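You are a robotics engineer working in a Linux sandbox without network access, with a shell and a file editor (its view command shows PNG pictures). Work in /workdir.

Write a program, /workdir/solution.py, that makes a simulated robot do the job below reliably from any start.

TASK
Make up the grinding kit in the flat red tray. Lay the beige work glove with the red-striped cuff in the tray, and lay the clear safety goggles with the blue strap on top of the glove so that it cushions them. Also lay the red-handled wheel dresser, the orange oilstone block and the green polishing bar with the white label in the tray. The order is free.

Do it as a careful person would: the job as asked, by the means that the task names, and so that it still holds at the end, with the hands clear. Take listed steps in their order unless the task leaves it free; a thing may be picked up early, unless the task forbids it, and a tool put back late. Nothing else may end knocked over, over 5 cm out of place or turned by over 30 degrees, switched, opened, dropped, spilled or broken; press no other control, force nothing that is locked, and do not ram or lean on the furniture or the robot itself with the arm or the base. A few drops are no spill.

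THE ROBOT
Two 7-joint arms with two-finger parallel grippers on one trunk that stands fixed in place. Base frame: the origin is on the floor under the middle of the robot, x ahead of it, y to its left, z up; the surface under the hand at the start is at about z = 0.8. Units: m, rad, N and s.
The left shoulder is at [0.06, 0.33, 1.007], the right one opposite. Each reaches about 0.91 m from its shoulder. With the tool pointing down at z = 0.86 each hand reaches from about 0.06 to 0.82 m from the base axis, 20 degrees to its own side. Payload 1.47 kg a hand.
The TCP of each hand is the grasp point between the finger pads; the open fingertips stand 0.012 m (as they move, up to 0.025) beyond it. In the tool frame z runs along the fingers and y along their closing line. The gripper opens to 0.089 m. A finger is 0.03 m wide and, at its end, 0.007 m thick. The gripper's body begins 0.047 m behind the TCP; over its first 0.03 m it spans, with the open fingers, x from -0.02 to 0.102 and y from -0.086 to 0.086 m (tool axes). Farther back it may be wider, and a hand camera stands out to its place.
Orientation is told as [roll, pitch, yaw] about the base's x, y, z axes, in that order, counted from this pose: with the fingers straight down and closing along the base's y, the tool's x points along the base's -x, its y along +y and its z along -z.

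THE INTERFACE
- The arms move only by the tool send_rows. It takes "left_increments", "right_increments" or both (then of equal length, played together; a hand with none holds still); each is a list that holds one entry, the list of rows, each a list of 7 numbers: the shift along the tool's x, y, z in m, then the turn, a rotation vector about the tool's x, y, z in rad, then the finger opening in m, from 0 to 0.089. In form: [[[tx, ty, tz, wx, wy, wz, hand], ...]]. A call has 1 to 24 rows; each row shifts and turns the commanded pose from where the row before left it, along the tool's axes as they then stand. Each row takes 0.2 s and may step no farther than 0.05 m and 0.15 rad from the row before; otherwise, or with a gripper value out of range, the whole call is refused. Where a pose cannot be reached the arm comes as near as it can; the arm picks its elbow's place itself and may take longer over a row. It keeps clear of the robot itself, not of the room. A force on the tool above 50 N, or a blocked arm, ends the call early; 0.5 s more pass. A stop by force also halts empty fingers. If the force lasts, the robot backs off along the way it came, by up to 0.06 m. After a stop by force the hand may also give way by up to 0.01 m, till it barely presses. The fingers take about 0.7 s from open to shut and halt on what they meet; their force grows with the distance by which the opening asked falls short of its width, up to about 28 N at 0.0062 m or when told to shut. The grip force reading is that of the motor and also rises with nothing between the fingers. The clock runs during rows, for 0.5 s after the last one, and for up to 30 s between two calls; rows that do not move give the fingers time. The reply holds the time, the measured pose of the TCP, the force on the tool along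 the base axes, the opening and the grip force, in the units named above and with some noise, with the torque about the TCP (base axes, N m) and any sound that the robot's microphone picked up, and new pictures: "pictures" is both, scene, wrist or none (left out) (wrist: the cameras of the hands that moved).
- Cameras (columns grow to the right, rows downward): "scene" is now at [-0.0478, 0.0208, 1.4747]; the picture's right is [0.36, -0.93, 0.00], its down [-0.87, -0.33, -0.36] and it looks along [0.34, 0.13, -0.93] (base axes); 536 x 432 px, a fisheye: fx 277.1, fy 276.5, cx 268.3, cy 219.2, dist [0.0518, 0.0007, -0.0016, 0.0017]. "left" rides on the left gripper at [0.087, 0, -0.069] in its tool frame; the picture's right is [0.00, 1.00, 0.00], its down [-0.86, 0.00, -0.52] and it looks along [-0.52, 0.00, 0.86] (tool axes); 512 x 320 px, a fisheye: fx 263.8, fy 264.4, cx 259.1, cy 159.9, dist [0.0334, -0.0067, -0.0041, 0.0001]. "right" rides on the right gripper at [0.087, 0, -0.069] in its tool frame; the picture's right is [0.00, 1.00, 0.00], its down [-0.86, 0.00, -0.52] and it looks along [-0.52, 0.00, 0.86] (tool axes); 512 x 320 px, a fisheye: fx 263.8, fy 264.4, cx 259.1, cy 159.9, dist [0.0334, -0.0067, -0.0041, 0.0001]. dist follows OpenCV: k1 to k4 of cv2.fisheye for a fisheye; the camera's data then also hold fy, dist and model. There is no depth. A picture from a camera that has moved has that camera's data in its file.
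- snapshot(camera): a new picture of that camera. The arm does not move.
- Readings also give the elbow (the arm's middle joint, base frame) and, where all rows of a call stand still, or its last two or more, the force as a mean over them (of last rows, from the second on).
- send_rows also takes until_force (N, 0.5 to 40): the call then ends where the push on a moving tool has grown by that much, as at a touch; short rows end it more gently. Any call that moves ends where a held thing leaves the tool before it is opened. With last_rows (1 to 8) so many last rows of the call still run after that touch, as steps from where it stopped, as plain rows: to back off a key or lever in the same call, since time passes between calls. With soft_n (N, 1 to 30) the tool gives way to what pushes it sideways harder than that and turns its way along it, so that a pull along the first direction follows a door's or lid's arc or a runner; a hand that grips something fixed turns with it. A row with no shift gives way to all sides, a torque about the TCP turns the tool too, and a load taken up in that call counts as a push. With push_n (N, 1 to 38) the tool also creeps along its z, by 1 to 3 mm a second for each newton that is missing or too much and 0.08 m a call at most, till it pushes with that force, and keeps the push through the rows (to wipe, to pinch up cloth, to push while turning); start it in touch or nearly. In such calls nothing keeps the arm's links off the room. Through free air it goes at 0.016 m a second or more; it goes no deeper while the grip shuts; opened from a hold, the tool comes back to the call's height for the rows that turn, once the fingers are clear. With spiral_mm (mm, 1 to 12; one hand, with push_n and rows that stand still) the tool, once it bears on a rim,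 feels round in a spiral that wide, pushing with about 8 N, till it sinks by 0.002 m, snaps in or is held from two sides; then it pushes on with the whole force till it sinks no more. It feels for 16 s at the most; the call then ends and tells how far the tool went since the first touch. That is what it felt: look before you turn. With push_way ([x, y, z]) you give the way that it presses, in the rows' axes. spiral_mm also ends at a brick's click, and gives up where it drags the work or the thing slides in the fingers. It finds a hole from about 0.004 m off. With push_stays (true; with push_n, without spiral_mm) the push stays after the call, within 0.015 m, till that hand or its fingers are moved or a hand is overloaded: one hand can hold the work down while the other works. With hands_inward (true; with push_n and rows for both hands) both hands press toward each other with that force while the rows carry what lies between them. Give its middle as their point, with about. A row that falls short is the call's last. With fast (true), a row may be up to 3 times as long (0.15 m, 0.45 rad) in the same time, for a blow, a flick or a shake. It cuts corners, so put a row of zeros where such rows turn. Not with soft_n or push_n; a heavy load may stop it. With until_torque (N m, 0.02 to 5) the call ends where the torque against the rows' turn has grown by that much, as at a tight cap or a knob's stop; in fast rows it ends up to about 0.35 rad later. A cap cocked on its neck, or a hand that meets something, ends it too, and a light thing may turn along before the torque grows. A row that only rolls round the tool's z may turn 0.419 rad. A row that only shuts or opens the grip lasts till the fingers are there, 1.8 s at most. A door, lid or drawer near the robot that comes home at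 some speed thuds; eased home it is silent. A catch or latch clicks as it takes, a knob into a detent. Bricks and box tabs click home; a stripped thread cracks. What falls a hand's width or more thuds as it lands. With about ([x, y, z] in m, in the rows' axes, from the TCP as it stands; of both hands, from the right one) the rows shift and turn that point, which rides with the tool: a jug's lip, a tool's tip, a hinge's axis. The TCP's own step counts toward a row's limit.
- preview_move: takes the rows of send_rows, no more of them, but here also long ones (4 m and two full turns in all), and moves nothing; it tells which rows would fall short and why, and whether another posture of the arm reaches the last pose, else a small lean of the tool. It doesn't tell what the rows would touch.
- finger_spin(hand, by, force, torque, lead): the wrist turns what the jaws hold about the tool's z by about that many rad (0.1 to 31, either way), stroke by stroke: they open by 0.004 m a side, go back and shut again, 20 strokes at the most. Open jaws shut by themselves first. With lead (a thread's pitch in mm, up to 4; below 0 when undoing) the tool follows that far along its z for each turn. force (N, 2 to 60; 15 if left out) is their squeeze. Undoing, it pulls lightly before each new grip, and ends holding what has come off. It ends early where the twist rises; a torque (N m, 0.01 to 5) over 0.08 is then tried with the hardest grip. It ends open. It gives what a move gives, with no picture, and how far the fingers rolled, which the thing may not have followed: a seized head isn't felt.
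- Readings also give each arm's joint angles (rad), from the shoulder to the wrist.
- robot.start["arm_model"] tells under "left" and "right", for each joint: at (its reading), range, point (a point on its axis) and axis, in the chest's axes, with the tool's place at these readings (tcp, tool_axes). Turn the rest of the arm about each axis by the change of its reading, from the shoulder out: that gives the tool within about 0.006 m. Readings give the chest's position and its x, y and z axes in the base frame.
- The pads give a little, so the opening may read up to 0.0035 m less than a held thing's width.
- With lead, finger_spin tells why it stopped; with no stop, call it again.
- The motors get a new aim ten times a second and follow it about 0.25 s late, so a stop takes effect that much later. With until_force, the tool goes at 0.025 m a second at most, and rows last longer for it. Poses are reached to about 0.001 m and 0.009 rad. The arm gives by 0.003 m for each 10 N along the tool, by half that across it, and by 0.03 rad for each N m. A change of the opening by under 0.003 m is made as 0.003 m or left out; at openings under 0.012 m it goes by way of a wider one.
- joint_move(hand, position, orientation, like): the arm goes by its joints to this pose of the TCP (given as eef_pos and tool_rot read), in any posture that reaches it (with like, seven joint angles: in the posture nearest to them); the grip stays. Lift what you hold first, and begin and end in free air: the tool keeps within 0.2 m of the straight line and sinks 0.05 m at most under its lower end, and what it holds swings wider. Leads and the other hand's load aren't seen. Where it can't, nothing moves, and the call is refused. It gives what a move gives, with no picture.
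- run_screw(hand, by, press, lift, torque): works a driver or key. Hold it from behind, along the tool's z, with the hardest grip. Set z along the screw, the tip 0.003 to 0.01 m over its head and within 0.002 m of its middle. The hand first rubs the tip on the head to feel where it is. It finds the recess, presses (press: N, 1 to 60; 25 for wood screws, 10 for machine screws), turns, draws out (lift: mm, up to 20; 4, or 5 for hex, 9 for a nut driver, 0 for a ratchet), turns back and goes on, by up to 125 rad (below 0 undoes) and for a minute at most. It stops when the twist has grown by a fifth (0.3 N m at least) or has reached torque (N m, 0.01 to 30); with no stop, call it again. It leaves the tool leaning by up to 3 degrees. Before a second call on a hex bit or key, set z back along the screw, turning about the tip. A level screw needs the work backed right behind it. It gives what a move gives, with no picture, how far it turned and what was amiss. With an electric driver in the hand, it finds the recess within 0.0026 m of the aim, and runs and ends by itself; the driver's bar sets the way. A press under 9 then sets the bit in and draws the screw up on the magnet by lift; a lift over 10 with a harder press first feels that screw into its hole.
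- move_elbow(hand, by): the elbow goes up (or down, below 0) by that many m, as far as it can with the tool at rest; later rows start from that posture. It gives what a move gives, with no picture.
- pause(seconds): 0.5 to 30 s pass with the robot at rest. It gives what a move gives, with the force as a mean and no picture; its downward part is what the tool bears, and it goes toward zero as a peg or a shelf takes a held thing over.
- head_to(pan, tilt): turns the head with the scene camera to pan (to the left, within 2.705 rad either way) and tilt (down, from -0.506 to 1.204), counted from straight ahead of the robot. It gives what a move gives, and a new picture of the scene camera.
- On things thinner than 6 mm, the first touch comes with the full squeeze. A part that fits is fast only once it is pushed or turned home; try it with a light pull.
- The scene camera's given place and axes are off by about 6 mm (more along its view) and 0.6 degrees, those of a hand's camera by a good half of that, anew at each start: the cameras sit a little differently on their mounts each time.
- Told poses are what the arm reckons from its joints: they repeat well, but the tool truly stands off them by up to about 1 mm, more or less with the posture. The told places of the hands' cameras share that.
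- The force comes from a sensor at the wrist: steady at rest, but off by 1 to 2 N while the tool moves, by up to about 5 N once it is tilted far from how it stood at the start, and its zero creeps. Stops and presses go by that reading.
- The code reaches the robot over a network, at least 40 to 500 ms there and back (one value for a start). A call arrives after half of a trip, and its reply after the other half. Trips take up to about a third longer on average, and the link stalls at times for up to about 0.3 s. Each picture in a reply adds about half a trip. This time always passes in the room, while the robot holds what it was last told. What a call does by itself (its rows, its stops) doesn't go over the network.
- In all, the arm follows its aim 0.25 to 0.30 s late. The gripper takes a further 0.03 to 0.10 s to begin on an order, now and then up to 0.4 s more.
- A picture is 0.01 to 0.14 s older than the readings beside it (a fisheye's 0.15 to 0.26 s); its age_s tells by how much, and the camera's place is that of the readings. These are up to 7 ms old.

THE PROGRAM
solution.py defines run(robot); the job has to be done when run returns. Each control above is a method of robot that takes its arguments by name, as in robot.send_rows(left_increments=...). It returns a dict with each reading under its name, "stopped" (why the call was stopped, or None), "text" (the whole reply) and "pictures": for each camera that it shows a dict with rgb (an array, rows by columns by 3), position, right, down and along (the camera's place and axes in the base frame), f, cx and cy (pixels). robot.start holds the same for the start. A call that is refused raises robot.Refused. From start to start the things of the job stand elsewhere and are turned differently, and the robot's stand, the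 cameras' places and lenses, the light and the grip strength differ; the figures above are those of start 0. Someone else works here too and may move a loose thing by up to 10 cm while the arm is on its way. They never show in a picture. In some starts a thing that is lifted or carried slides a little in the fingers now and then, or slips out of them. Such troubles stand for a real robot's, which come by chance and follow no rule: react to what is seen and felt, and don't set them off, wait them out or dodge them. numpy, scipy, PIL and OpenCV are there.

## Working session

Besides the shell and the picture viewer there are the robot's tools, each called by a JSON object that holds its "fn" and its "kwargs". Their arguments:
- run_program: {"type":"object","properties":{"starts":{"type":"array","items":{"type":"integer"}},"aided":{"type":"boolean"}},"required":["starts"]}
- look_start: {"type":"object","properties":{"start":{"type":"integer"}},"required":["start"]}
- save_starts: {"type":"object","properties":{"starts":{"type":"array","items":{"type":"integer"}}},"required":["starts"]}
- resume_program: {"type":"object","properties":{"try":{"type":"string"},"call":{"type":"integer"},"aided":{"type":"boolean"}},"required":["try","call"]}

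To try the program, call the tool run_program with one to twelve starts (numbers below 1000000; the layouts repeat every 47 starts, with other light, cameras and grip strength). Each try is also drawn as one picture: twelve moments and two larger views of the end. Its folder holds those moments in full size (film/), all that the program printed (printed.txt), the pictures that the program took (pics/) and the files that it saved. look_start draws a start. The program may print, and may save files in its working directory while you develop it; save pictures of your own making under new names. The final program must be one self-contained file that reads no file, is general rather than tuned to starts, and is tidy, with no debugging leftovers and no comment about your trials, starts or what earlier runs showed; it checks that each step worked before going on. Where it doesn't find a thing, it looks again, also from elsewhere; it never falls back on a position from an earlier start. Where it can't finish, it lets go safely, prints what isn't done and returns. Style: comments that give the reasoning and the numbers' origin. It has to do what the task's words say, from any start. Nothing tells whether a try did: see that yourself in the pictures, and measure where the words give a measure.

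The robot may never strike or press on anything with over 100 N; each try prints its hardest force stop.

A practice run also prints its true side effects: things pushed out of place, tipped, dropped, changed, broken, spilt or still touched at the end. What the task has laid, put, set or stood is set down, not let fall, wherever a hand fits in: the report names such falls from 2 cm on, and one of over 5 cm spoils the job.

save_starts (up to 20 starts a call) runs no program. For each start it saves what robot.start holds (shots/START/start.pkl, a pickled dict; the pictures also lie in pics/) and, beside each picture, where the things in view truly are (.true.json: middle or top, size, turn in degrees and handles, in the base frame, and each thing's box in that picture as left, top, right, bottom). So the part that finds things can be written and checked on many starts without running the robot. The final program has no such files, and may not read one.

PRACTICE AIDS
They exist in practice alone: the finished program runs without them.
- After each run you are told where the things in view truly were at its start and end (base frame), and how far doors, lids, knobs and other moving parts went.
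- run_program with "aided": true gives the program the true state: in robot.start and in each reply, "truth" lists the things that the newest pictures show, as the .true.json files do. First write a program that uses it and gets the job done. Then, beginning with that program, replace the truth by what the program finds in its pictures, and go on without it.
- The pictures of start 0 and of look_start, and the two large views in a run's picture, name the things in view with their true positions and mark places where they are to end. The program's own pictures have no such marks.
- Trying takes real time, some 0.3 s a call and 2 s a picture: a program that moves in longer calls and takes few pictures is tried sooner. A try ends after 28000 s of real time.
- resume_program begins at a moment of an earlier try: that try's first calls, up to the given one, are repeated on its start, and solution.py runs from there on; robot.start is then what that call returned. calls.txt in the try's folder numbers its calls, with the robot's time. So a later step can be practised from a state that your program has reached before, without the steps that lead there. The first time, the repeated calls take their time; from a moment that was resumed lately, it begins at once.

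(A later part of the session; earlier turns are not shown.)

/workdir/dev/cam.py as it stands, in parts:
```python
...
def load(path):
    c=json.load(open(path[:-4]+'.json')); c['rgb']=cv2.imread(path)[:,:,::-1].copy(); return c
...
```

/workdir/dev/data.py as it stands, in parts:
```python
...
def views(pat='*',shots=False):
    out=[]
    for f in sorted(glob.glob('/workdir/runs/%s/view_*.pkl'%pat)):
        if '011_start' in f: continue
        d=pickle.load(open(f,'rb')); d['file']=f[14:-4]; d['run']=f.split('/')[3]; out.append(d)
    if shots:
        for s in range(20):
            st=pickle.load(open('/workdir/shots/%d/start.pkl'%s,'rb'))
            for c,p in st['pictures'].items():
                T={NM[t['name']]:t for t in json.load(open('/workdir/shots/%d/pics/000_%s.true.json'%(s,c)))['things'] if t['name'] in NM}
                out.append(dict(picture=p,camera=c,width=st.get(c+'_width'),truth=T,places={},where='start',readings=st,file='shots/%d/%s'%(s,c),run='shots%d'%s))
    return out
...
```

View /workdir/runs/029_start7/film.png

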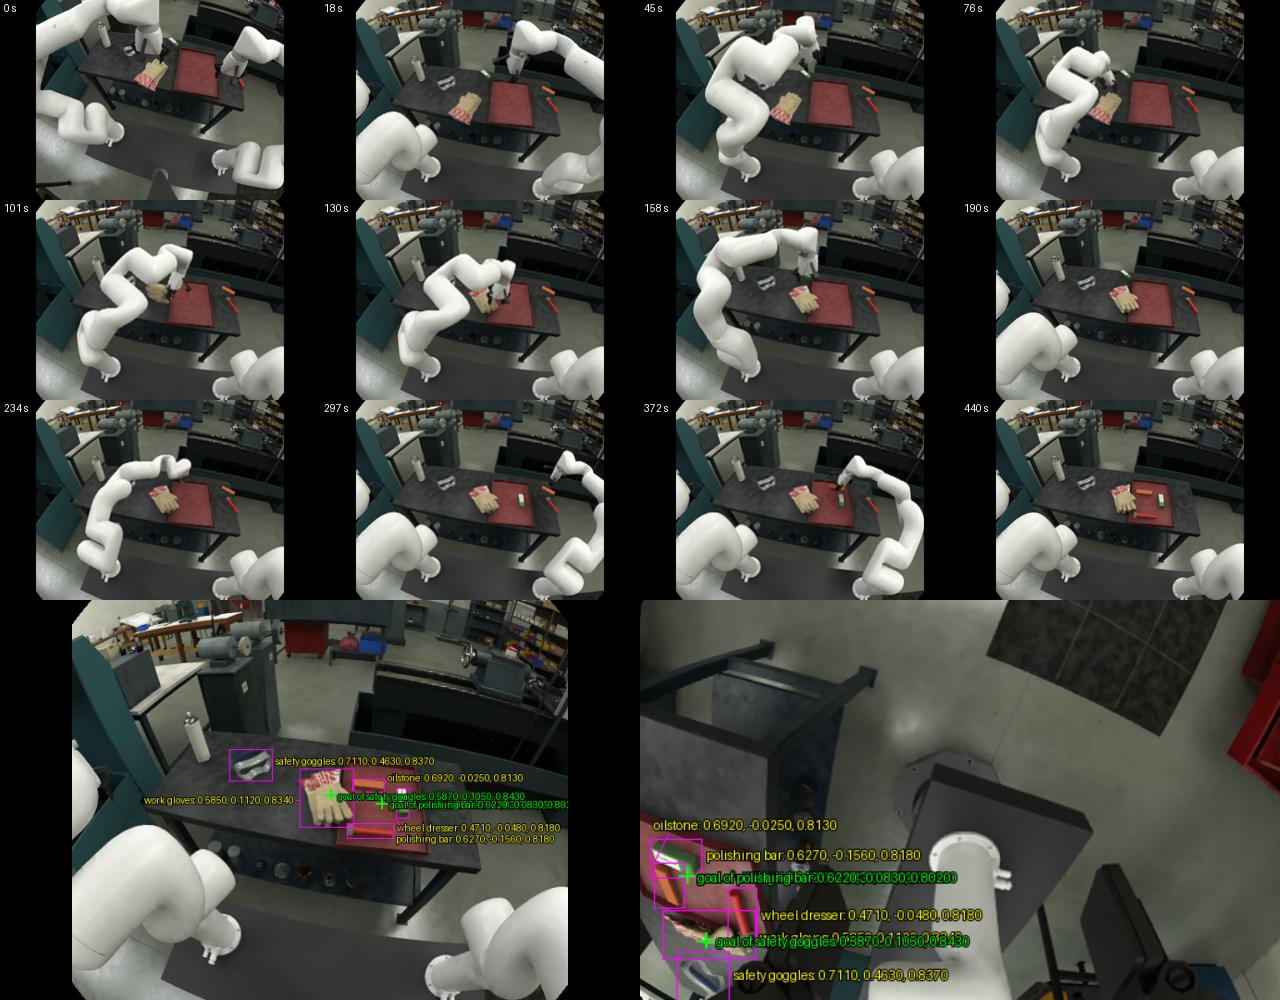

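```bash
cd /workdir; cat dev/lg.sh dev/g.sh; grep -v "^ *[0-9]* .* [lr] " runs/029_start7/log.txt | cut -c1-250 | head -120
```

```text
# lg.sh run from to : compact log
sed -n "${2:-1},${3:-999}p" runs/$1*/log.txt | sed -E 's/ q \[[^]]*\]//; s/ +/ /g; s/stopped in row ([0-9]+) \((left|right) hand\): the/r\1/; s/, /,/g; s/force on the tool changed by as much as was asked/TOUCH/' | cut -c1-${4:-150}
# g.sh run pattern before after : compact log round a pattern
grep -m1 -B${3:-0} -A${4:-20} "$2" runs/$1/log.txt | sed -E "s/ +/ /g; s/stopped in row ([0-9]+) \((left|right) hand\): the/r\1/; s/, /,/g; s/force on the tool changed by as much as was asked.*/TOUCH/; s/; the commanded.*//; s/glove\(.*//; $([ -z "$Q" ] && echo 's/ q \[[^]]*\]//')" | cut -c1-200
  5   10.4 PICTURE scene survey glove(0.513 0.222 -16 z0.800-0.826 t0) tray(0.622 -0.083 -176 z0.800-0.825 t0) goggles(0.711 0.463 -42 z0.799-0.876 t1) dresser(0.644 -0.412 27 z0.800-0.823 t0) stone(0.805 -0.403 -117 z0.800-0.820 t0) bar(0.878 0.152 
      SEEN tray 0.628 -0.081 4 z0.800 shown 1.00 match 1.00 doubt 13 moved -1
      SEEN glove 0.516 0.216 -15 z0.800 shown 1.00 match 0.97 doubt 12 moved -1
      SEEN goggles 0.728 0.470 -42 z0.800 shown 1.00 match 0.85 doubt 18 moved -1
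      SEEN bar 0.892 0.153 48 z0.800 shown 1.00 match 1.00 doubt 20 moved -1
      SEEN stone 0.810 -0.405 64 z0.800 shown 1.00 match 1.00 doubt 20 moved -1
      SEEN dresser 0.645 -0.411 25 z0.800 shown 1.00 match 0.94 doubt 17 moved -1
      SEEN can 0.749 0.729 -3 z0.800 shown 1.00 match 0.84 doubt 24 moved -1
  9   20.2 PICTURE right view<calibrate glove(0.513 0.222 -16 z0.800-0.826 t0) tray(0.622 -0.083 -176 z0.800-0.825 t0) goggles(0.711 0.463 -42 z0.799-0.876 t1) dresser(0.644 -0.412 27 z0.800-0.823 t0) stone(0.805 -0.403 -117 z0.800-0.820 t0) bar(0.87
 12   25.8 PICTURE right view<calibrate glove(0.513 0.222 -16 z0.800-0.826 t0) tray(0.622 -0.083 -176 z0.800-0.825 t0) goggles(0.711 0.463 -42 z0.799-0.876 t1) dresser(0.644 -0.412 27 z0.800-0.823 t0) stone(0.805 -0.403 -117 z0.800-0.820 t0) bar(0.87
 15   31.4 PICTURE right view<calibrate glove(0.513 0.222 -16 z0.800-0.826 t0) tray(0.622 -0.083 -176 z0.800-0.825 t0) goggles(0.711 0.463 -42 z0.799-0.876 t1) dresser(0.644 -0.412 27 z0.800-0.823 t0) stone(0.805 -0.403 -117 z0.800-0.820 t0) bar(0.87
    MOUNT [ 1.3 -0.9  1.8] [-0.31 -0.02  0.14]
      SEEN bar 0.883 0.150 47 z0.800 shown 1.00 match 1.02 doubt 9 moved 11
      SEEN glove 0.508 0.214 -15 z0.800 shown 1.00 match 0.93 doubt 7 moved 8
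      SEEN dresser 0.636 -0.417 25 z0.800 shown 0.65 match 0.90 doubt 10 moved 7
 20   47.2 PICTURE left view<calibrate glove(0.513 0.222 -16 z0.800-0.826 t0) tray(0.622 -0.083 -176 z0.800-0.825 t0) goggles(0.711 0.463 -42 z0.799-0.876 t1) dresser(0.644 -0.412 27 z0.800-0.823 t0) stone(0.805 -0.403 -117 z0.800-0.820 t0) bar(0.878
 23   52.8 PICTURE left view<calibrate glove(0.513 0.222 -16 z0.800-0.826 t0) tray(0.622 -0.083 -176 z0.800-0.825 t0) goggles(0.711 0.463 -42 z0.799-0.876 t1) dresser(0.644 -0.412 27 z0.800-0.823 t0) stone(0.805 -0.403 -117 z0.800-0.820 t0) bar(0.878
 26   58.4 PICTURE left view<calibrate glove(0.513 0.222 -16 z0.800-0.826 t0) tray(0.622 -0.083 -176 z0.800-0.825 t0) goggles(0.711 0.463 -42 z0.799-0.876 t1) dresser(0.644 -0.412 27 z0.800-0.823 t0) stone(0.805 -0.403 -117 z0.800-0.820 t0) bar(0.878
      SEEN tray 0.618 -0.083 4 z0.800 shown 0.89 match 1.02 doubt 5 moved 7
    MOUNT [-0.1  1.   2.1] [ 0.   -0.22 -0.1 ]
      SEEN bar 0.876 0.151 47 z0.800 shown 1.00 match 1.02 doubt 8 moved 10
    PLAN glove [ 0.504  0.211 -0.245  0.8  ] left cost 1.1 open 0.089 pick [ 0.    0.26 -0.16] hold [ 0.    0.44 -0.16] at [ 0.099 -0.001  0.035] spot [-0.025  0.     2.942] target 0.596 -0.085 172 (0.9s)
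 30   71.1 PICTURE left view<inspect<approach glove(0.513 0.222 -16 z0.800-0.826 t0) tray(0.622 -0.083 -176 z0.800-0.825 t0) goggles(0.711 0.463 -42 z0.799-0.876 t1) dresser(0.644 -0.412 27 z0.800-0.823 t0) stone(0.805 -0.403 -117 z0.800-0.820 t0) ba
      SEEN goggles 0.708 0.463 -44 z0.800 shown 1.00 match 0.82 doubt 7 moved 7
    PLAN glove [ 0.506  0.213 -0.265  0.8  ] left cost 1.1 open 0.089 pick [ 0.    0.26 -0.16] hold [ 0.    0.44 -0.16] at [ 0.099 -0.001  0.035] spot [-0.025  0.     2.942] target 0.593 -0.085 171 (0.3s)
 33   76.9 PICTURE left approach<put glove(0.513 0.222 -16 z0.800-0.826 t0) tray(0.622 -0.083 -176 z0.800-0.825 t0) goggles(0.711 0.463 -42 z0.799-0.876 t1) dresser(0.644 -0.412 27 z0.800-0.823 t0) stone(0.805 -0.403 -117 z0.800-0.820 t0) bar(0.878 0
      GLOVE [0.513, 0.222, 0.813] -16.0 0 [0.8, 0.826]
      GLOVE [0.505, 0.216, 0.813] -19.0 0 [0.8, 0.826]
      GLOVE [0.496, 0.199, 0.828] -19.0 46 [0.789, 0.867]
      GLOVE [0.497, 0.199, 0.834] -18.0 65 [0.791, 0.876]
      GLOVE [0.514, 0.222, 0.897] -25.0 67 [0.816, 0.978]
      GLOVE [0.512, 0.227, 0.896] -39.0 67 [0.814, 0.977]
      GLOVE [0.52, 0.224, 0.895] -58.0 67 [0.813, 0.977]
      GLOVE [0.53, 0.208, 0.893] -79.0 67 [0.81, 0.976]
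      GLOVE [0.546, 0.182, 0.893] -99.0 67 [0.811, 0.975]
      GLOVE [0.568, 0.147, 0.891] -120.0 67 [0.808, 0.973]
      GLOVE [0.579, 0.108, 0.831] -144.0 6 [0.794, 0.868]
glove: the glove slipped out of the fingers
    PLAN glove NONE [0.505 0.037 0.    0.8  ]
 48  108.4 PICTURE left view<inspect<approach glove(0.582 0.114 -145 z0.799-0.863 t12) tray(0.622 -0.083 -176 z0.800-0.825 t0) goggles(0.711 0.463 -42 z0.799-0.876 t1) dresser(0.644 -0.412 27 z0.800-0.823 t0) stone(0.805 -0.403 -117 z0.800-0.820 t0) 
      SEEN glove 0.597 0.120 -144 z0.800 shown 1.00 match 0.68 doubt 7 moved 274
 51  113.5 PICTURE left view<inspect<approach glove(0.582 0.114 -145 z0.799-0.863 t12) tray(0.622 -0.083 -176 z0.800-0.825 t0) goggles(0.711 0.463 -42 z0.799-0.876 t1) dresser(0.644 -0.412 27 z0.800-0.823 t0) stone(0.805 -0.403 -117 z0.800-0.820 t0) 
      SEEN glove 0.589 0.114 -144 z0.800 shown 1.00 match 0.63 doubt 5 moved 10
    PLAN glove [ 0.589  0.114 -2.512  0.8  ] left cost 5.1 open 0.089 pick [ 0.15  0.26 -0.16] hold [ 0.15  0.44 -0.16] at [ 0.096 -0.     0.037] spot [-0.025  0.02   2.942] target 0.597 -0.064 172 (0.4s)
 54  119.2 PICTURE left approach<put glove(0.582 0.114 -145 z0.799-0.863 t12) tray(0.622 -0.083 -176 z0.800-0.825 t0) goggles(0.711 0.463 -42 z0.799-0.876 t1) dresser(0.644 -0.412 27 z0.800-0.823 t0) stone(0.805 -0.403 -117 z0.800-0.820 t0) bar(0.878
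 57  123.7 PICTURE left view<inspect<approach glove(0.582 0.114 -145 z0.799-0.863 t12) tray(0.622 -0.083 -176 z0.800-0.825 t0) goggles(0.711 0.463 -42 z0.799-0.876 t1) dresser(0.644 -0.412 27 z0.800-0.823 t0) stone(0.805 -0.403 -117 z0.800-0.820 t0) 
    PLAN glove [ 0.591  0.114 -2.504  0.8  ] left cost 5.1 open 0.089 pick [ 0.15  0.26 -0.16] hold [ 0.15  0.44 -0.16] at [ 0.096 -0.     0.037] spot [-0.025  0.02   2.942] target 0.597 -0.065 172 (0.4s)
 60  129.5 PICTURE left approach<put glove(0.582 0.114 -145 z0.799-0.863 t12) tray(0.622 -0.083 -176 z0.800-0.825 t0) goggles(0.711 0.463 -42 z0.799-0.876 t1) dresser(0.644 -0.412 27 z0.800-0.823 t0) stone(0.805 -0.403 -117 z0.800-0.820 t0) bar(0.878
      GLOVE [0.582, 0.113, 0.832] -145.0 15 [0.799, 0.865]
glove: the fingers met something above the glove
    PLAN glove [ 0.591  0.114 -2.504  0.8  ] left cost 5.1 open 0.089 pick [ 0.15  0.26 -0.16] hold [ 0.15  0.44 -0.16] at [ 0.096 -0.     0.037] spot [-0.025  0.02   2.942] target 0.597 -0.065 172 (0.3s)
 65  137.4 PICTURE left view<inspect<approach glove(0.582 0.112 -145 z0.799-0.865 t15) tray(0.622 -0.083 -176 z0.800-0.825 t0) goggles(0.711 0.463 -42 z0.799-0.876 t1) dresser(0.644 -0.412 27 z0.800-0.823 t0) stone(0.805 -0.403 -117 z0.800-0.820 t0) 
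 69  145.4 PICTURE scene survey<locate<inspect glove(0.582 0.112 -145 z0.799-0.865 t15) tray(0.622 -0.083 -176 z0.800-0.825 t0) goggles(0.711 0.463 -42 z0.799-0.876 t1) dresser(0.644 -0.412 27 z0.800-0.823 t0) stone(0.805 -0.403 -117 z0.800-0.820 t0)
      SEEN glove 0.601 0.118 -140 z0.800 shown 1.00 match 0.86 doubt 13 moved -1
 74  160.8 PICTURE left view<inspect<approach glove(0.582 0.112 -145 z0.799-0.865 t15) tray(0.622 -0.083 -176 z0.800-0.825 t0) goggles(0.711 0.463 -42 z0.799-0.876 t1) dresser(0.644 -0.412 27 z0.800-0.823 t0) stone(0.805 -0.403 -117 z0.800-0.820 t0) 
 78  168.6 PICTURE scene survey<locate<inspect glove(0.582 0.112 -145 z0.799-0.865 t15) tray(0.622 -0.083 -176 z0.800-0.825 t0) goggles(0.711 0.463 -42 z0.799-0.876 t1) dresser(0.644 -0.412 27 z0.800-0.823 t0) stone(0.805 -0.403 -117 z0.800-0.820 t0)
      SEEN glove 0.601 0.118 -140 z0.800 shown 1.00 match 0.87 doubt 13 moved -1
 83  183.8 PICTURE left view<inspect<approach glove(0.582 0.112 -145 z0.799-0.865 t15) tray(0.622 -0.083 -176 z0.800-0.825 t0) goggles(0.711 0.463 -42 z0.799-0.876 t1) dresser(0.644 -0.412 27 z0.800-0.823 t0) stone(0.805 -0.403 -117 z0.800-0.820 t0) 
glove: the glove is not to be seen from close by
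 87  191.5 PICTURE scene survey<locate<plan glove(0.582 0.112 -145 z0.799-0.865 t15) tray(0.622 -0.083 -176 z0.800-0.825 t0) goggles(0.711 0.463 -42 z0.799-0.876 t1) dresser(0.644 -0.412 27 z0.800-0.823 t0) stone(0.805 -0.403 -117 z0.800-0.820 t0) ba
      SEEN glove 0.601 0.118 -140 z0.800 shown 1.00 match 0.87 doubt 13 moved -1
    PLAN glove NONE [ 0.601  0.118 -2.444  0.8  ]
 91  201.6 PICTURE left view<inspect<approach glove(0.582 0.112 -145 z0.799-0.865 t15) tray(0.622 -0.083 -176 z0.800-0.825 t0) goggles(0.711 0.463 -42 z0.799-0.876 t1) dresser(0.644 -0.412 27 z0.800-0.823 t0) stone(0.805 -0.403 -117 z0.800-0.820 t0) 
      SEEN glove 0.579 0.107 -144 z0.800 shown 1.00 match 0.57 doubt 5 moved 28
    PLAN glove NONE [ 0.579  0.107 -2.509  0.8  ]
glove: there is no way to grip the glove and set it down
    PLAN glove NONE [ 0.579  0.107 -2.509  0.8  ]
 94  206.8 PICTURE left view<inspect<approach glove(0.582 0.112 -145 z0.799-0.865 t15) tray(0.622 -0.083 -176 z0.800-0.825 t0) goggles(0.711 0.463 -42 z0.799-0.876 t1) dresser(0.644 -0.412 27 z0.800-0.823 t0) stone(0.805 -0.403 -117 z0.800-0.820 t0) 
      SEEN dresser 0.615 -0.426 33 z0.800 shown 0.73 match 0.79 doubt 23 moved 33
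    PLAN glove NONE [ 0.58   0.108 -2.499  0.8  ]
glove: there is no way to grip the glove and set it down
    PLAN bar [0.879 0.151 0.829 0.8  ] left cost 4.5 open 0.065 pick [0.6  0.34 0.  ] hold [0.6  0.17 0.  ] at [-0.014  0.004  0.037] spot [ 0.096 -0.045  0.   ] target 0.720 -0.122 4 (0.4s)
 97  213.5 PICTURE left view<inspect<approach glove(0.582 0.112 -145 z0.799-0.865 t15) tray(0.622 -0.083 -176 z0.800-0.825 t0) goggles(0.711 0.463 -42 z0.799-0.876 t1) dresser(0.644 -0.412 27 z0.800-0.823 t0) stone(0.805 -0.403 -117 z0.800-0.820 t0) 
    PLAN bar [0.877 0.151 0.829 0.8  ] left cost 4.4 open 0.065 pick [0.6  0.34 0.  ] hold [0.6  0.17 0.  ] at [-0.014  0.004  0.037] spot [ 0.096 -0.045  0.   ] target 0.720 -0.122 4 (0.7s)
100  219.5 PICTURE left approach<put glove(0.582 0.112 -145 z0.799-0.865 t15) tray(0.622 -0.083 -176 z0.800-0.825 t0) goggles(0.711 0.463 -42 z0.799-0.876 t1) dresser(0.644 -0.412 27 z0.800-0.823 t0) stone(0.805 -0.403 -117 z0.800-0.820 t0) bar(0.878
bar: the bar slipped out of the fingers
    PLAN bar [ 0.707 -0.115  0.     0.8  ] right cost 0.1 open 0.065 pick [0.15 0.   0.  ] hold [0.15 0.   0.  ] at [-0.002  0.     0.031] spot [-0.024 -0.045  0.   ] target 0.600 -0.130 4 (0.4s)
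116  262.3 PICTURE right view<inspect<approach glove(0.582 0.112 -145 z0.799-0.865 t15) tray(0.622 -0.083 -176 z0.800-0.825 t0) goggles(0.711 0.463 -42 z0.799-0.876 t1) dresser(0.644 -0.412 27 z0.800-0.823 t0) stone(0.805 -0.403 -117 z0.800-0.820 t0)
      SEEN bar 0.735 -0.101 6 z0.802 shown 1.00 match 1.02 doubt 4 moved 37
      SEEN dresser 0.631 -0.421 28 z0.800 shown 0.95 match 0.87 doubt 9 moved 11
    PLAN bar [ 0.735 -0.101  0.098  0.802] right cost 0.1 open 0.065 pick [0.15 0.   0.  ] hold [0.15 0.   0.  ] at [-0.002  0.     0.031] spot [ 0.    -0.072  0.   ] target 0.629 -0.155 4 (0.6s)
119  268.4 PICTURE right approach<put glove(0.582 0.112 -145 z0.799-0.865 t15) tray(0.622 -0.083 -176 z0.800-0.825 t0) goggles(0.711 0.463 -42 z0.799-0.876 t1) dresser(0.644 -0.412 27 z0.800-0.823 t0) stone(0.805 -0.403 -117 z0.800-0.820 t0) bar(0.73
130  290.2 PICTURE right view<inspect<put glove(0.582 0.112 -145 z0.799-0.865 t15) tray(0.622 -0.083 -176 z0.800-0.825 t0) goggles(0.711 0.463 -42 z0.799-0.876 t1) dresser(0.644 -0.412 27 z0.800-0.823 t0) stone(0.805 -0.403 -117 z0.800-0.820 t0) bar(
      SEEN glove 0.579 0.120 -144 z0.800 shown 0.83 match 0.69 doubt 7 moved 13
      SEEN dresser 0.639 -0.415 27 z0.800 shown 1.00 match 0.90 doubt 8 moved 11
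    PLAN stone [ 0.805 -0.405  1.087  0.8  ] right cost 1.7 open 0.070 pick [0.45 0.09 0.  ] hold [0.45 0.04 0.  ] at [-0.011  0.001  0.033] spot [0.084 0.054 1.571] target 0.703 -0.023 94 (0.2s)
133  296.8 PICTURE right view<inspect<approach glove(0.582 0.112 -145 z0.799-0.865 t15) tray(0.622 -0.083 -176 z0.800-0.825 t0) goggles(0.711 0.463 -42 z0.799-0.876 t1) dresser(0.644 -0.412 27 z0.800-0.823 t0) stone(0.805 -0.403 -117 z0.800-0.820 t0)
    PLAN stone [ 0.807 -0.405  1.095  0.8  ] right cost 1.8 open 0.070 pick [0.45 0.09 0.  ] hold [0.45 0.04 0.  ] at [-0.011  0.001  0.033] spot [0.084 0.054 1.571] target 0.703 -0.023 94 (0.2s)
136  302.1 PICTURE right approach<put glove(0.582 0.112 -145 z0.799-0.865 t15) tray(0.622 -0.083 -176 z0.800-0.825 t0) goggles(0.711 0.463 -42 z0.799-0.876 t1) dresser(0.644 -0.412 27 z0.800-0.823 t0) stone(0.805 -0.403 -117 z0.800-0.820 t0) bar(0.62
stone: the stone slipped out of the fingers
    PLAN stone [ 0.777 -0.322  0.     0.8  ] right cost 0.2 open 0.070 pick [0.15 0.   0.  ] hold [0.15 0.   0.  ] at [-0.003  0.     0.03 ] spot [0.084 0.009 0.   ] target 0.706 -0.068 4 (0.2s)
146  321.4 PICTURE right view<inspect<approach glove(0.582 0.112 -145 z0.799-0.865 t15) tray(0.622 -0.083 -176 z0.800-0.825 t0) goggles(0.711 0.463 -42 z0.799-0.876 t1) dresser(0.644 -0.412 27 z0.800-0.823 t0) stone(0.788 -0.326 -116 z0.800-0.820 t0)
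      SEEN stone 0.789 -0.327 64 z0.800 shown 1.00 match 1.02 doubt 3 moved 79
      SEEN dresser 0.632 -0.418 27 z0.800 shown 0.67 match 0.85 doubt 6 moved 9
    PLAN stone [ 0.789 -0.327  1.115  0.8  ] right cost 0.8 open 0.070 pick [0.3  0.09 0.  ] hold [0.3  0.04 0.  ] at [-0.007  0.001  0.032] spot [0.072 0.054 1.571] target 0.693 -0.025 94 (0.2s)
149  328.6 PICTURE right approach<put glove(0.582 0.112 -145 z0.799-0.865 t15) tray(0.622 -0.083 -176 z0.800-0.825 t0) goggles(0.711 0.463 -42 z0.799-0.876 t1) dresser(0.644 -0.412 27 z0.800-0.823 t0) stone(0.788 -0.326 -116 z0.800-0.820 t0) bar(0.62
stone: the stone slipped out of the fingers
    PLAN stone [ 0.784 -0.331  0.     0.8  ] right cost 0.3 open 0.070 pick [0.3 0.  0. ] hold [0.3 0.  0. ] at [-0.006  0.     0.031] spot [ 0.12 -0.    0.  ] target 0.744 -0.075 4 (0.2s)
158  346.8 PICTURE right view<inspect<approach glove(0.582 0.112 -145 z0.799-0.865 t15) tray(0.622 -0.083 -176 z0.800-0.825 t0) goggles(0.711 0.463 -42 z0.799-0.876 t1) dresser(0.644 -0.412 27 z0.800-0.823 t0) stone(0.792 -0.330 -117 z0.800-0.820 t0)
      SEEN stone 0.793 -0.331 62 z0.800 shown 1.00 match 1.02 doubt 3 moved 74
    PLAN stone [ 0.793 -0.331  1.089  0.8  ] right cost 0.9 open 0.070 pick [0.3  0.09 0.  ] hold [0.3  0.04 0.  ] at [-0.007  0.001  0.032] spot [0.072 0.054 1.571] target 0.693 -0.026 94 (0.3s)
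161  354.0 PICTURE right approach<put glove(0.582 0.112 -145 z0.799-0.865 t15) tray(0.622 -0.083 -176 z0.800-0.825 t0) goggles(0.711 0.463 -42 z0.799-0.876 t1) dresser(0.644 -0.412 27 z0.800-0.823 t0) stone(0.792 -0.330 -117 z0.800-0.820 t0) bar(0.62
175  387.6 PICTURE right view<inspect<put glove(0.582 0.112 -145 z0.799-0.865 t15) tray(0.622 -0.083 -176 z0.800-0.825 t0) goggles(0.711 0.463 -42 z0.799-0.876 t1) dresser(0.644 -0.412 27 z0.800-0.823 t0) stone(0.692 -0.025 -86 z0.803-0.823 t0) bar(0
      SEEN glove 0.588 0.108 -145 z0.800 shown 0.69 match 0.70 doubt 5 moved 16
    PLAN dresser [ 0.634 -0.418  0.476  0.8  ] right cost 0.0 open 0.053 pick [0. 0. 0.] hold [0. 0. 0.] at [0.012 0.    0.029] spot [-0.144  0.045  1.571] target 0.478 -0.049 94 (0.1s)
178  394.6 PICTURE right view<inspect<approach glove(0.582 0.112 -145 z0.799-0.865 t15) tray(0.622 -0.083 -176 z0.800-0.825 t0) goggles(0.711 0.463 -42 z0.799-0.876 t1) dresser(0.644 -0.412 27 z0.800-0.823 t0) stone(0.692 -0.025 -86 z0.803-0.823 t0) 
      SEEN bar 0.631 -0.151 4 z0.802 shown 0.43 match 1.02 doubt 7 moved 9
      SEEN dresser 0.642 -0.415 27 z0.800 shown 1.00 match 1.01 doubt 4 moved 9
    PLAN dresser [ 0.642 -0.415  0.47   0.8  ] right cost 0.0 open 0.053 pick [0. 0. 0.] hold [0. 0. 0.] at [0.012 0.    0.029] spot [-0.144  0.045  1.571] target 0.474 -0.050 93 (0.1s)
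181  399.9 PICTURE right approach<put glove(0.582 0.112 -145 z0.799-0.865 t15) tray(0.622 -0.083 -176 z0.800-0.825 t0) goggles(0.711 0.463 -42 z0.799-0.876 t1) dresser(0.644 -0.412 27 z0.800-0.823 t0) stone(0.692 -0.025 -86 z0.803-0.823 t0) bar(0.627
196  435.8 PICTURE right view<inspect<put glove(0.585 0.112 -158 z0.790-0.878 t18) tray(0.622 -0.083 -176 z0.800-0.825 t0) goggles(0.711 0.463 -42 z0.799-0.876 t1) dresser(0.471 -0.048 96 z0.794-0.843 t45) stone(0.692 -0.025 -86 z0.803-0.823 t0) bar(
      SEEN glove 0.590 0.118 -155 z0.800 shown 0.63 match 0.69 doubt 5 moved 20
      SEEN bar 0.628 -0.159 3 z0.802 shown 1.00 match 0.97 doubt 7 moved 10
Not done: glove, goggles
```

```bash
cd /workdir; cat dev/pv.py; ls runs/028_start56/*.pkl | tail -5; ls runs/028_start56/film; ls runs/029_start7/*.pkl | tr '\n' ' '
```

```text
import sys,pickle,glob,cv2,numpy as np
def views(pat): return [f for f in sorted(glob.glob('/workdir/runs/'+pat))]
def sheet(ims,cols,out='/workdir/dev/v/a.png'):
    h=max(i.shape[0] for i in ims);w=max(i.shape[1] for i in ims)
    M=np.zeros(((len(ims)+cols-1)//cols*h,cols*w,3),np.uint8)
    for k,i in enumerate(ims): M[k//cols*h:k//cols*h+i.shape[0],k%cols*w:k%cols*w+i.shape[1]]=i
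    cv2.imwrite(out,M[:,:,::-1])
if __name__=='__main__':
    ims=[]
    for p in sys.argv[2:]:
        for f in views(p+'*.pkl'):
            d=pickle.load(open(f,'rb')); im=np.array(d['picture']['rgb']); cv2.putText(im,f[14:],(2,12),0,0.4,(255,255,0)); ims.append(im)
    sheet(ims,int(sys.argv[1]))
runs/028_start56/view_089_left.pkl
runs/028_start56/view_093_scene.pkl
runs/028_start56/view_096_left.pkl
runs/028_start56/view_099_left.pkl
runs/028_start56/view_106_left.pkl
00_0s.png
01_10s.png
02_24s.png
03_46s.png
04_63s.png
05_85s.png
06_102s.png
07_121s.png
08_149s.png
09_176s.png
10_187s.png
11_213s.png
runs/029_start7/view_005_scene.pkl runs/029_start7/view_009_right.pkl runs/029_start7/view_012_right.pkl runs/029_start7/view_015_right.pkl runs/029_start7/view_020_left.pkl runs/029_start7/view_023_left.pkl runs/029_start7/view_026_left.pkl runs/029_start7/view_030_left.pkl runs/029_start7/view_033_left.pkl runs/029_start7/view_048_left.pkl runs/029_start7/view_051_left.pkl runs/029_start7/view_054_left.pkl runs/029_start7/view_057_left.pkl runs/029_start7/view_060_left.pkl runs/029_start7/view_065_left.pkl runs/029_start7/view_069_scene.pkl runs/029_start7/view_074_left.pkl runs/029_start7/view_078_scene.pkl runs/029_start7/view_083_left.pkl runs/029_start7/view_087_scene.pkl runs/029_start7/view_091_left.pkl runs/029_start7/view_094_left.pkl runs/029_start7/view_097_left.pkl runs/029_start7/view_100_left.pkl runs/029_start7/view_116_right.pkl runs/029_start7/view_119_right.pkl runs/029_start7/view_130_right.pkl runs/029_start7/view_133_right.pkl runs/029_start7/view_136_right.pkl runs/029_start7/view_146_right.pkl runs/029_start7/view_149_right.pkl runs/029_start7/view_158_right.pkl runs/029_start7/view_161_right.pkl runs/029_start7/view_175_right.pkl runs/029_start7/view_178_right.pkl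 runs/029_start7/view_181_right.pkl runs/029_start7/view_196_right.pkl 
```

```bash
cd /workdir; cat > dev/ends.py <<'E'
# ends.py pattern : last hand-camera view of each run, as a sheet
import sys,glob,pickle,cv2,numpy as np,os
ims=[]
for pat in sys.argv[1:]:
  for d in sorted(glob.glob('/workdir/runs/'+pat),key=lambda s:(s.split('_start')[0],int(s.split('start')[-1]))):
    f=[x for x in sorted(glob.glob(d+'/view_*.pkl')) if 'scene' not in x]
    if not f: continue
    im=np.ascontiguousarray(pickle.load(open(f[-1],'rb'))['picture']['rgb'][:,:,::-1]).astype(np.uint8)
    cv2.putText(im,os.path.basename(d),(5,15),0,0.5,(0,255,255),1); ims.append(im)
while len(ims)%3: ims.append(ims[0]*0)
cv2.imwrite('/workdir/dev/v/a.png',np.vstack([np.hstack(ims[i:i+3]) for i in range(0,len(ims),3)]))
E
python3 dev/ends.py '029_*'
```

```text
(no output)
```

View /workdir/dev/v/a.png

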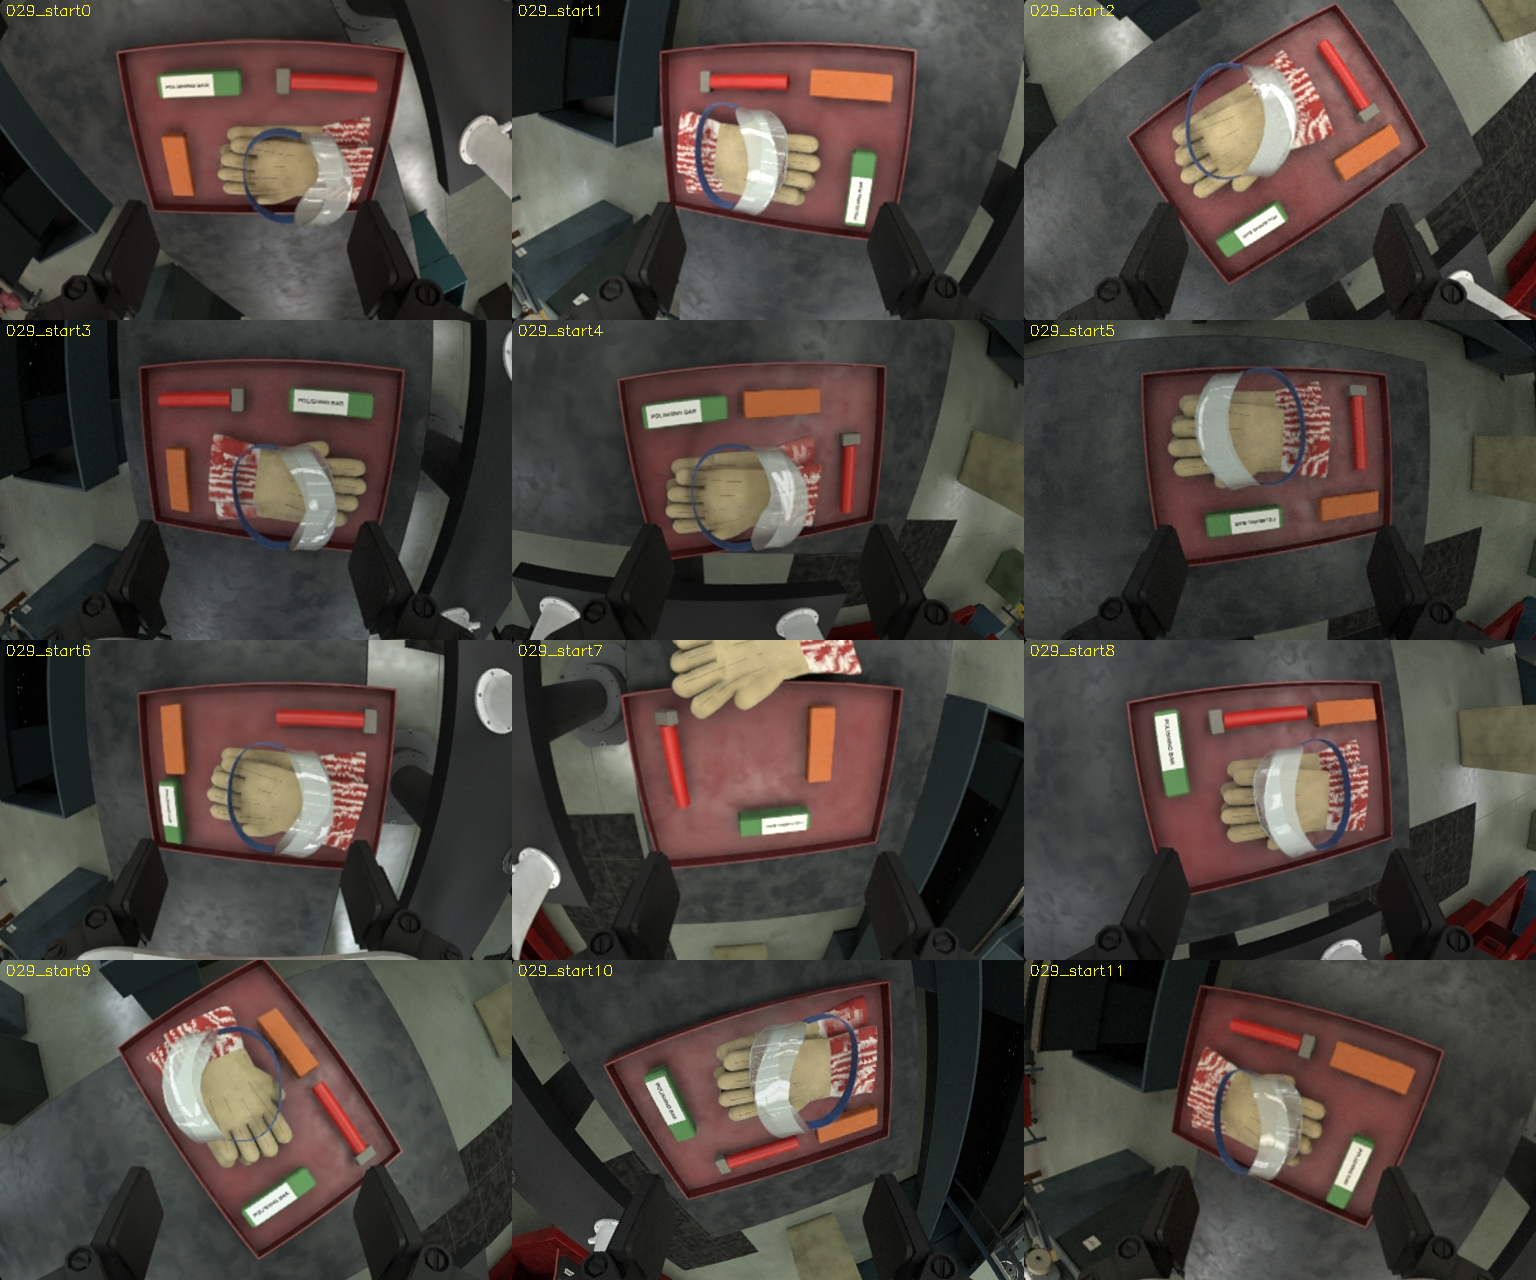

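```bash
cd /workdir; python3 dev/pv.py 2 028_start56/view_106 028_start56/view_099 029_start7/view_051 029_start7/view_065; tail -12 runs/028_start56/log.txt | cut -c1-260
```

```text
100  201.8 l reach<travel<slide_glove     n8   p [0.5064, 0.4329, 0.8848] r [0.0, 0.0, -2.08] F [-0.1, 0.1, 0.0] w 0.0699 q [-0.8, 0.1, 0.5, 2.2, -0.1, 0.9, 0.9] 
      GLOVE [0.533, 0.441, 0.827] -24.0 12 [0.791, 0.864]
101  203.0 l lower<slide_glove<_run       n9  u3.0 p [0.5074, 0.4334, 0.879] r [0.0, 0.0, -2.08] F [0.0, 0.6, 0.6] w 0.0699 q [-0.8, 0.1, 0.5, 2.2, -0.1, 0.8, 0.9] STOP stopped in row 3 (left hand): the force on the tool changed by as much as was asked; the co
      GLOVE [0.534, 0.441, 0.827] -24.0 14 [0.791, 0.863]
102  207.4 l press_along<slide_glove<_run n19 p6 p [0.5104, 0.3718, 0.8732] r [-0.0, 0.0, -1.52] F [-0.6, 2.9, 5.5] w 0.0707 q [-0.6, 0.1, 0.5, 2.2, -0.1, 0.8, 1.6] 
      GLOVE [0.531, 0.383, 0.827] 0.0 36 [0.791, 0.863]
103  208.6 l reach<rise<slide_glove       n3   p [0.5103, 0.3698, 0.9101] r [0.0, 0.0, -1.53] F [0.3, 0.4, 0.3] w 0.0699 q [-0.6, 0.0, 0.5, 2.2, -0.0, 0.9, 1.5] 
      GLOVE [0.531, 0.388, 0.827] 0.0 20 [0.791, 0.863]
104  211.9 l reach<travel<view            n8   p [0.5238, 0.4377, 1.045] r [-0.0, 0.0, -1.53] F [-0.1, 0.3, -0.3] w 0.0888 q [-0.7, -0.0, 0.4, 1.8, 0.0, 1.3, 1.4] 
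106  213.0 PICTURE left view<inspect<_run glove(0.531 0.388 0 z0.791-0.863 t20) tray(0.766 -0.077 9 z0.800-0.825 t0) goggles(0.777 0.593 -179 z0.799-0.876 t1) dresser(0.461 -0.331 157 z0.800-0.823 t0) stone(0.766 -0.355 -47 z0.800-0.820 t0) bar(0.744 0.265 -98
      SEEN glove 0.524 0.361 -4 z0.800 shown 1.00 match 0.52 doubt 5 moved 17
> NOT FLAT [0.791, 0.863]
```

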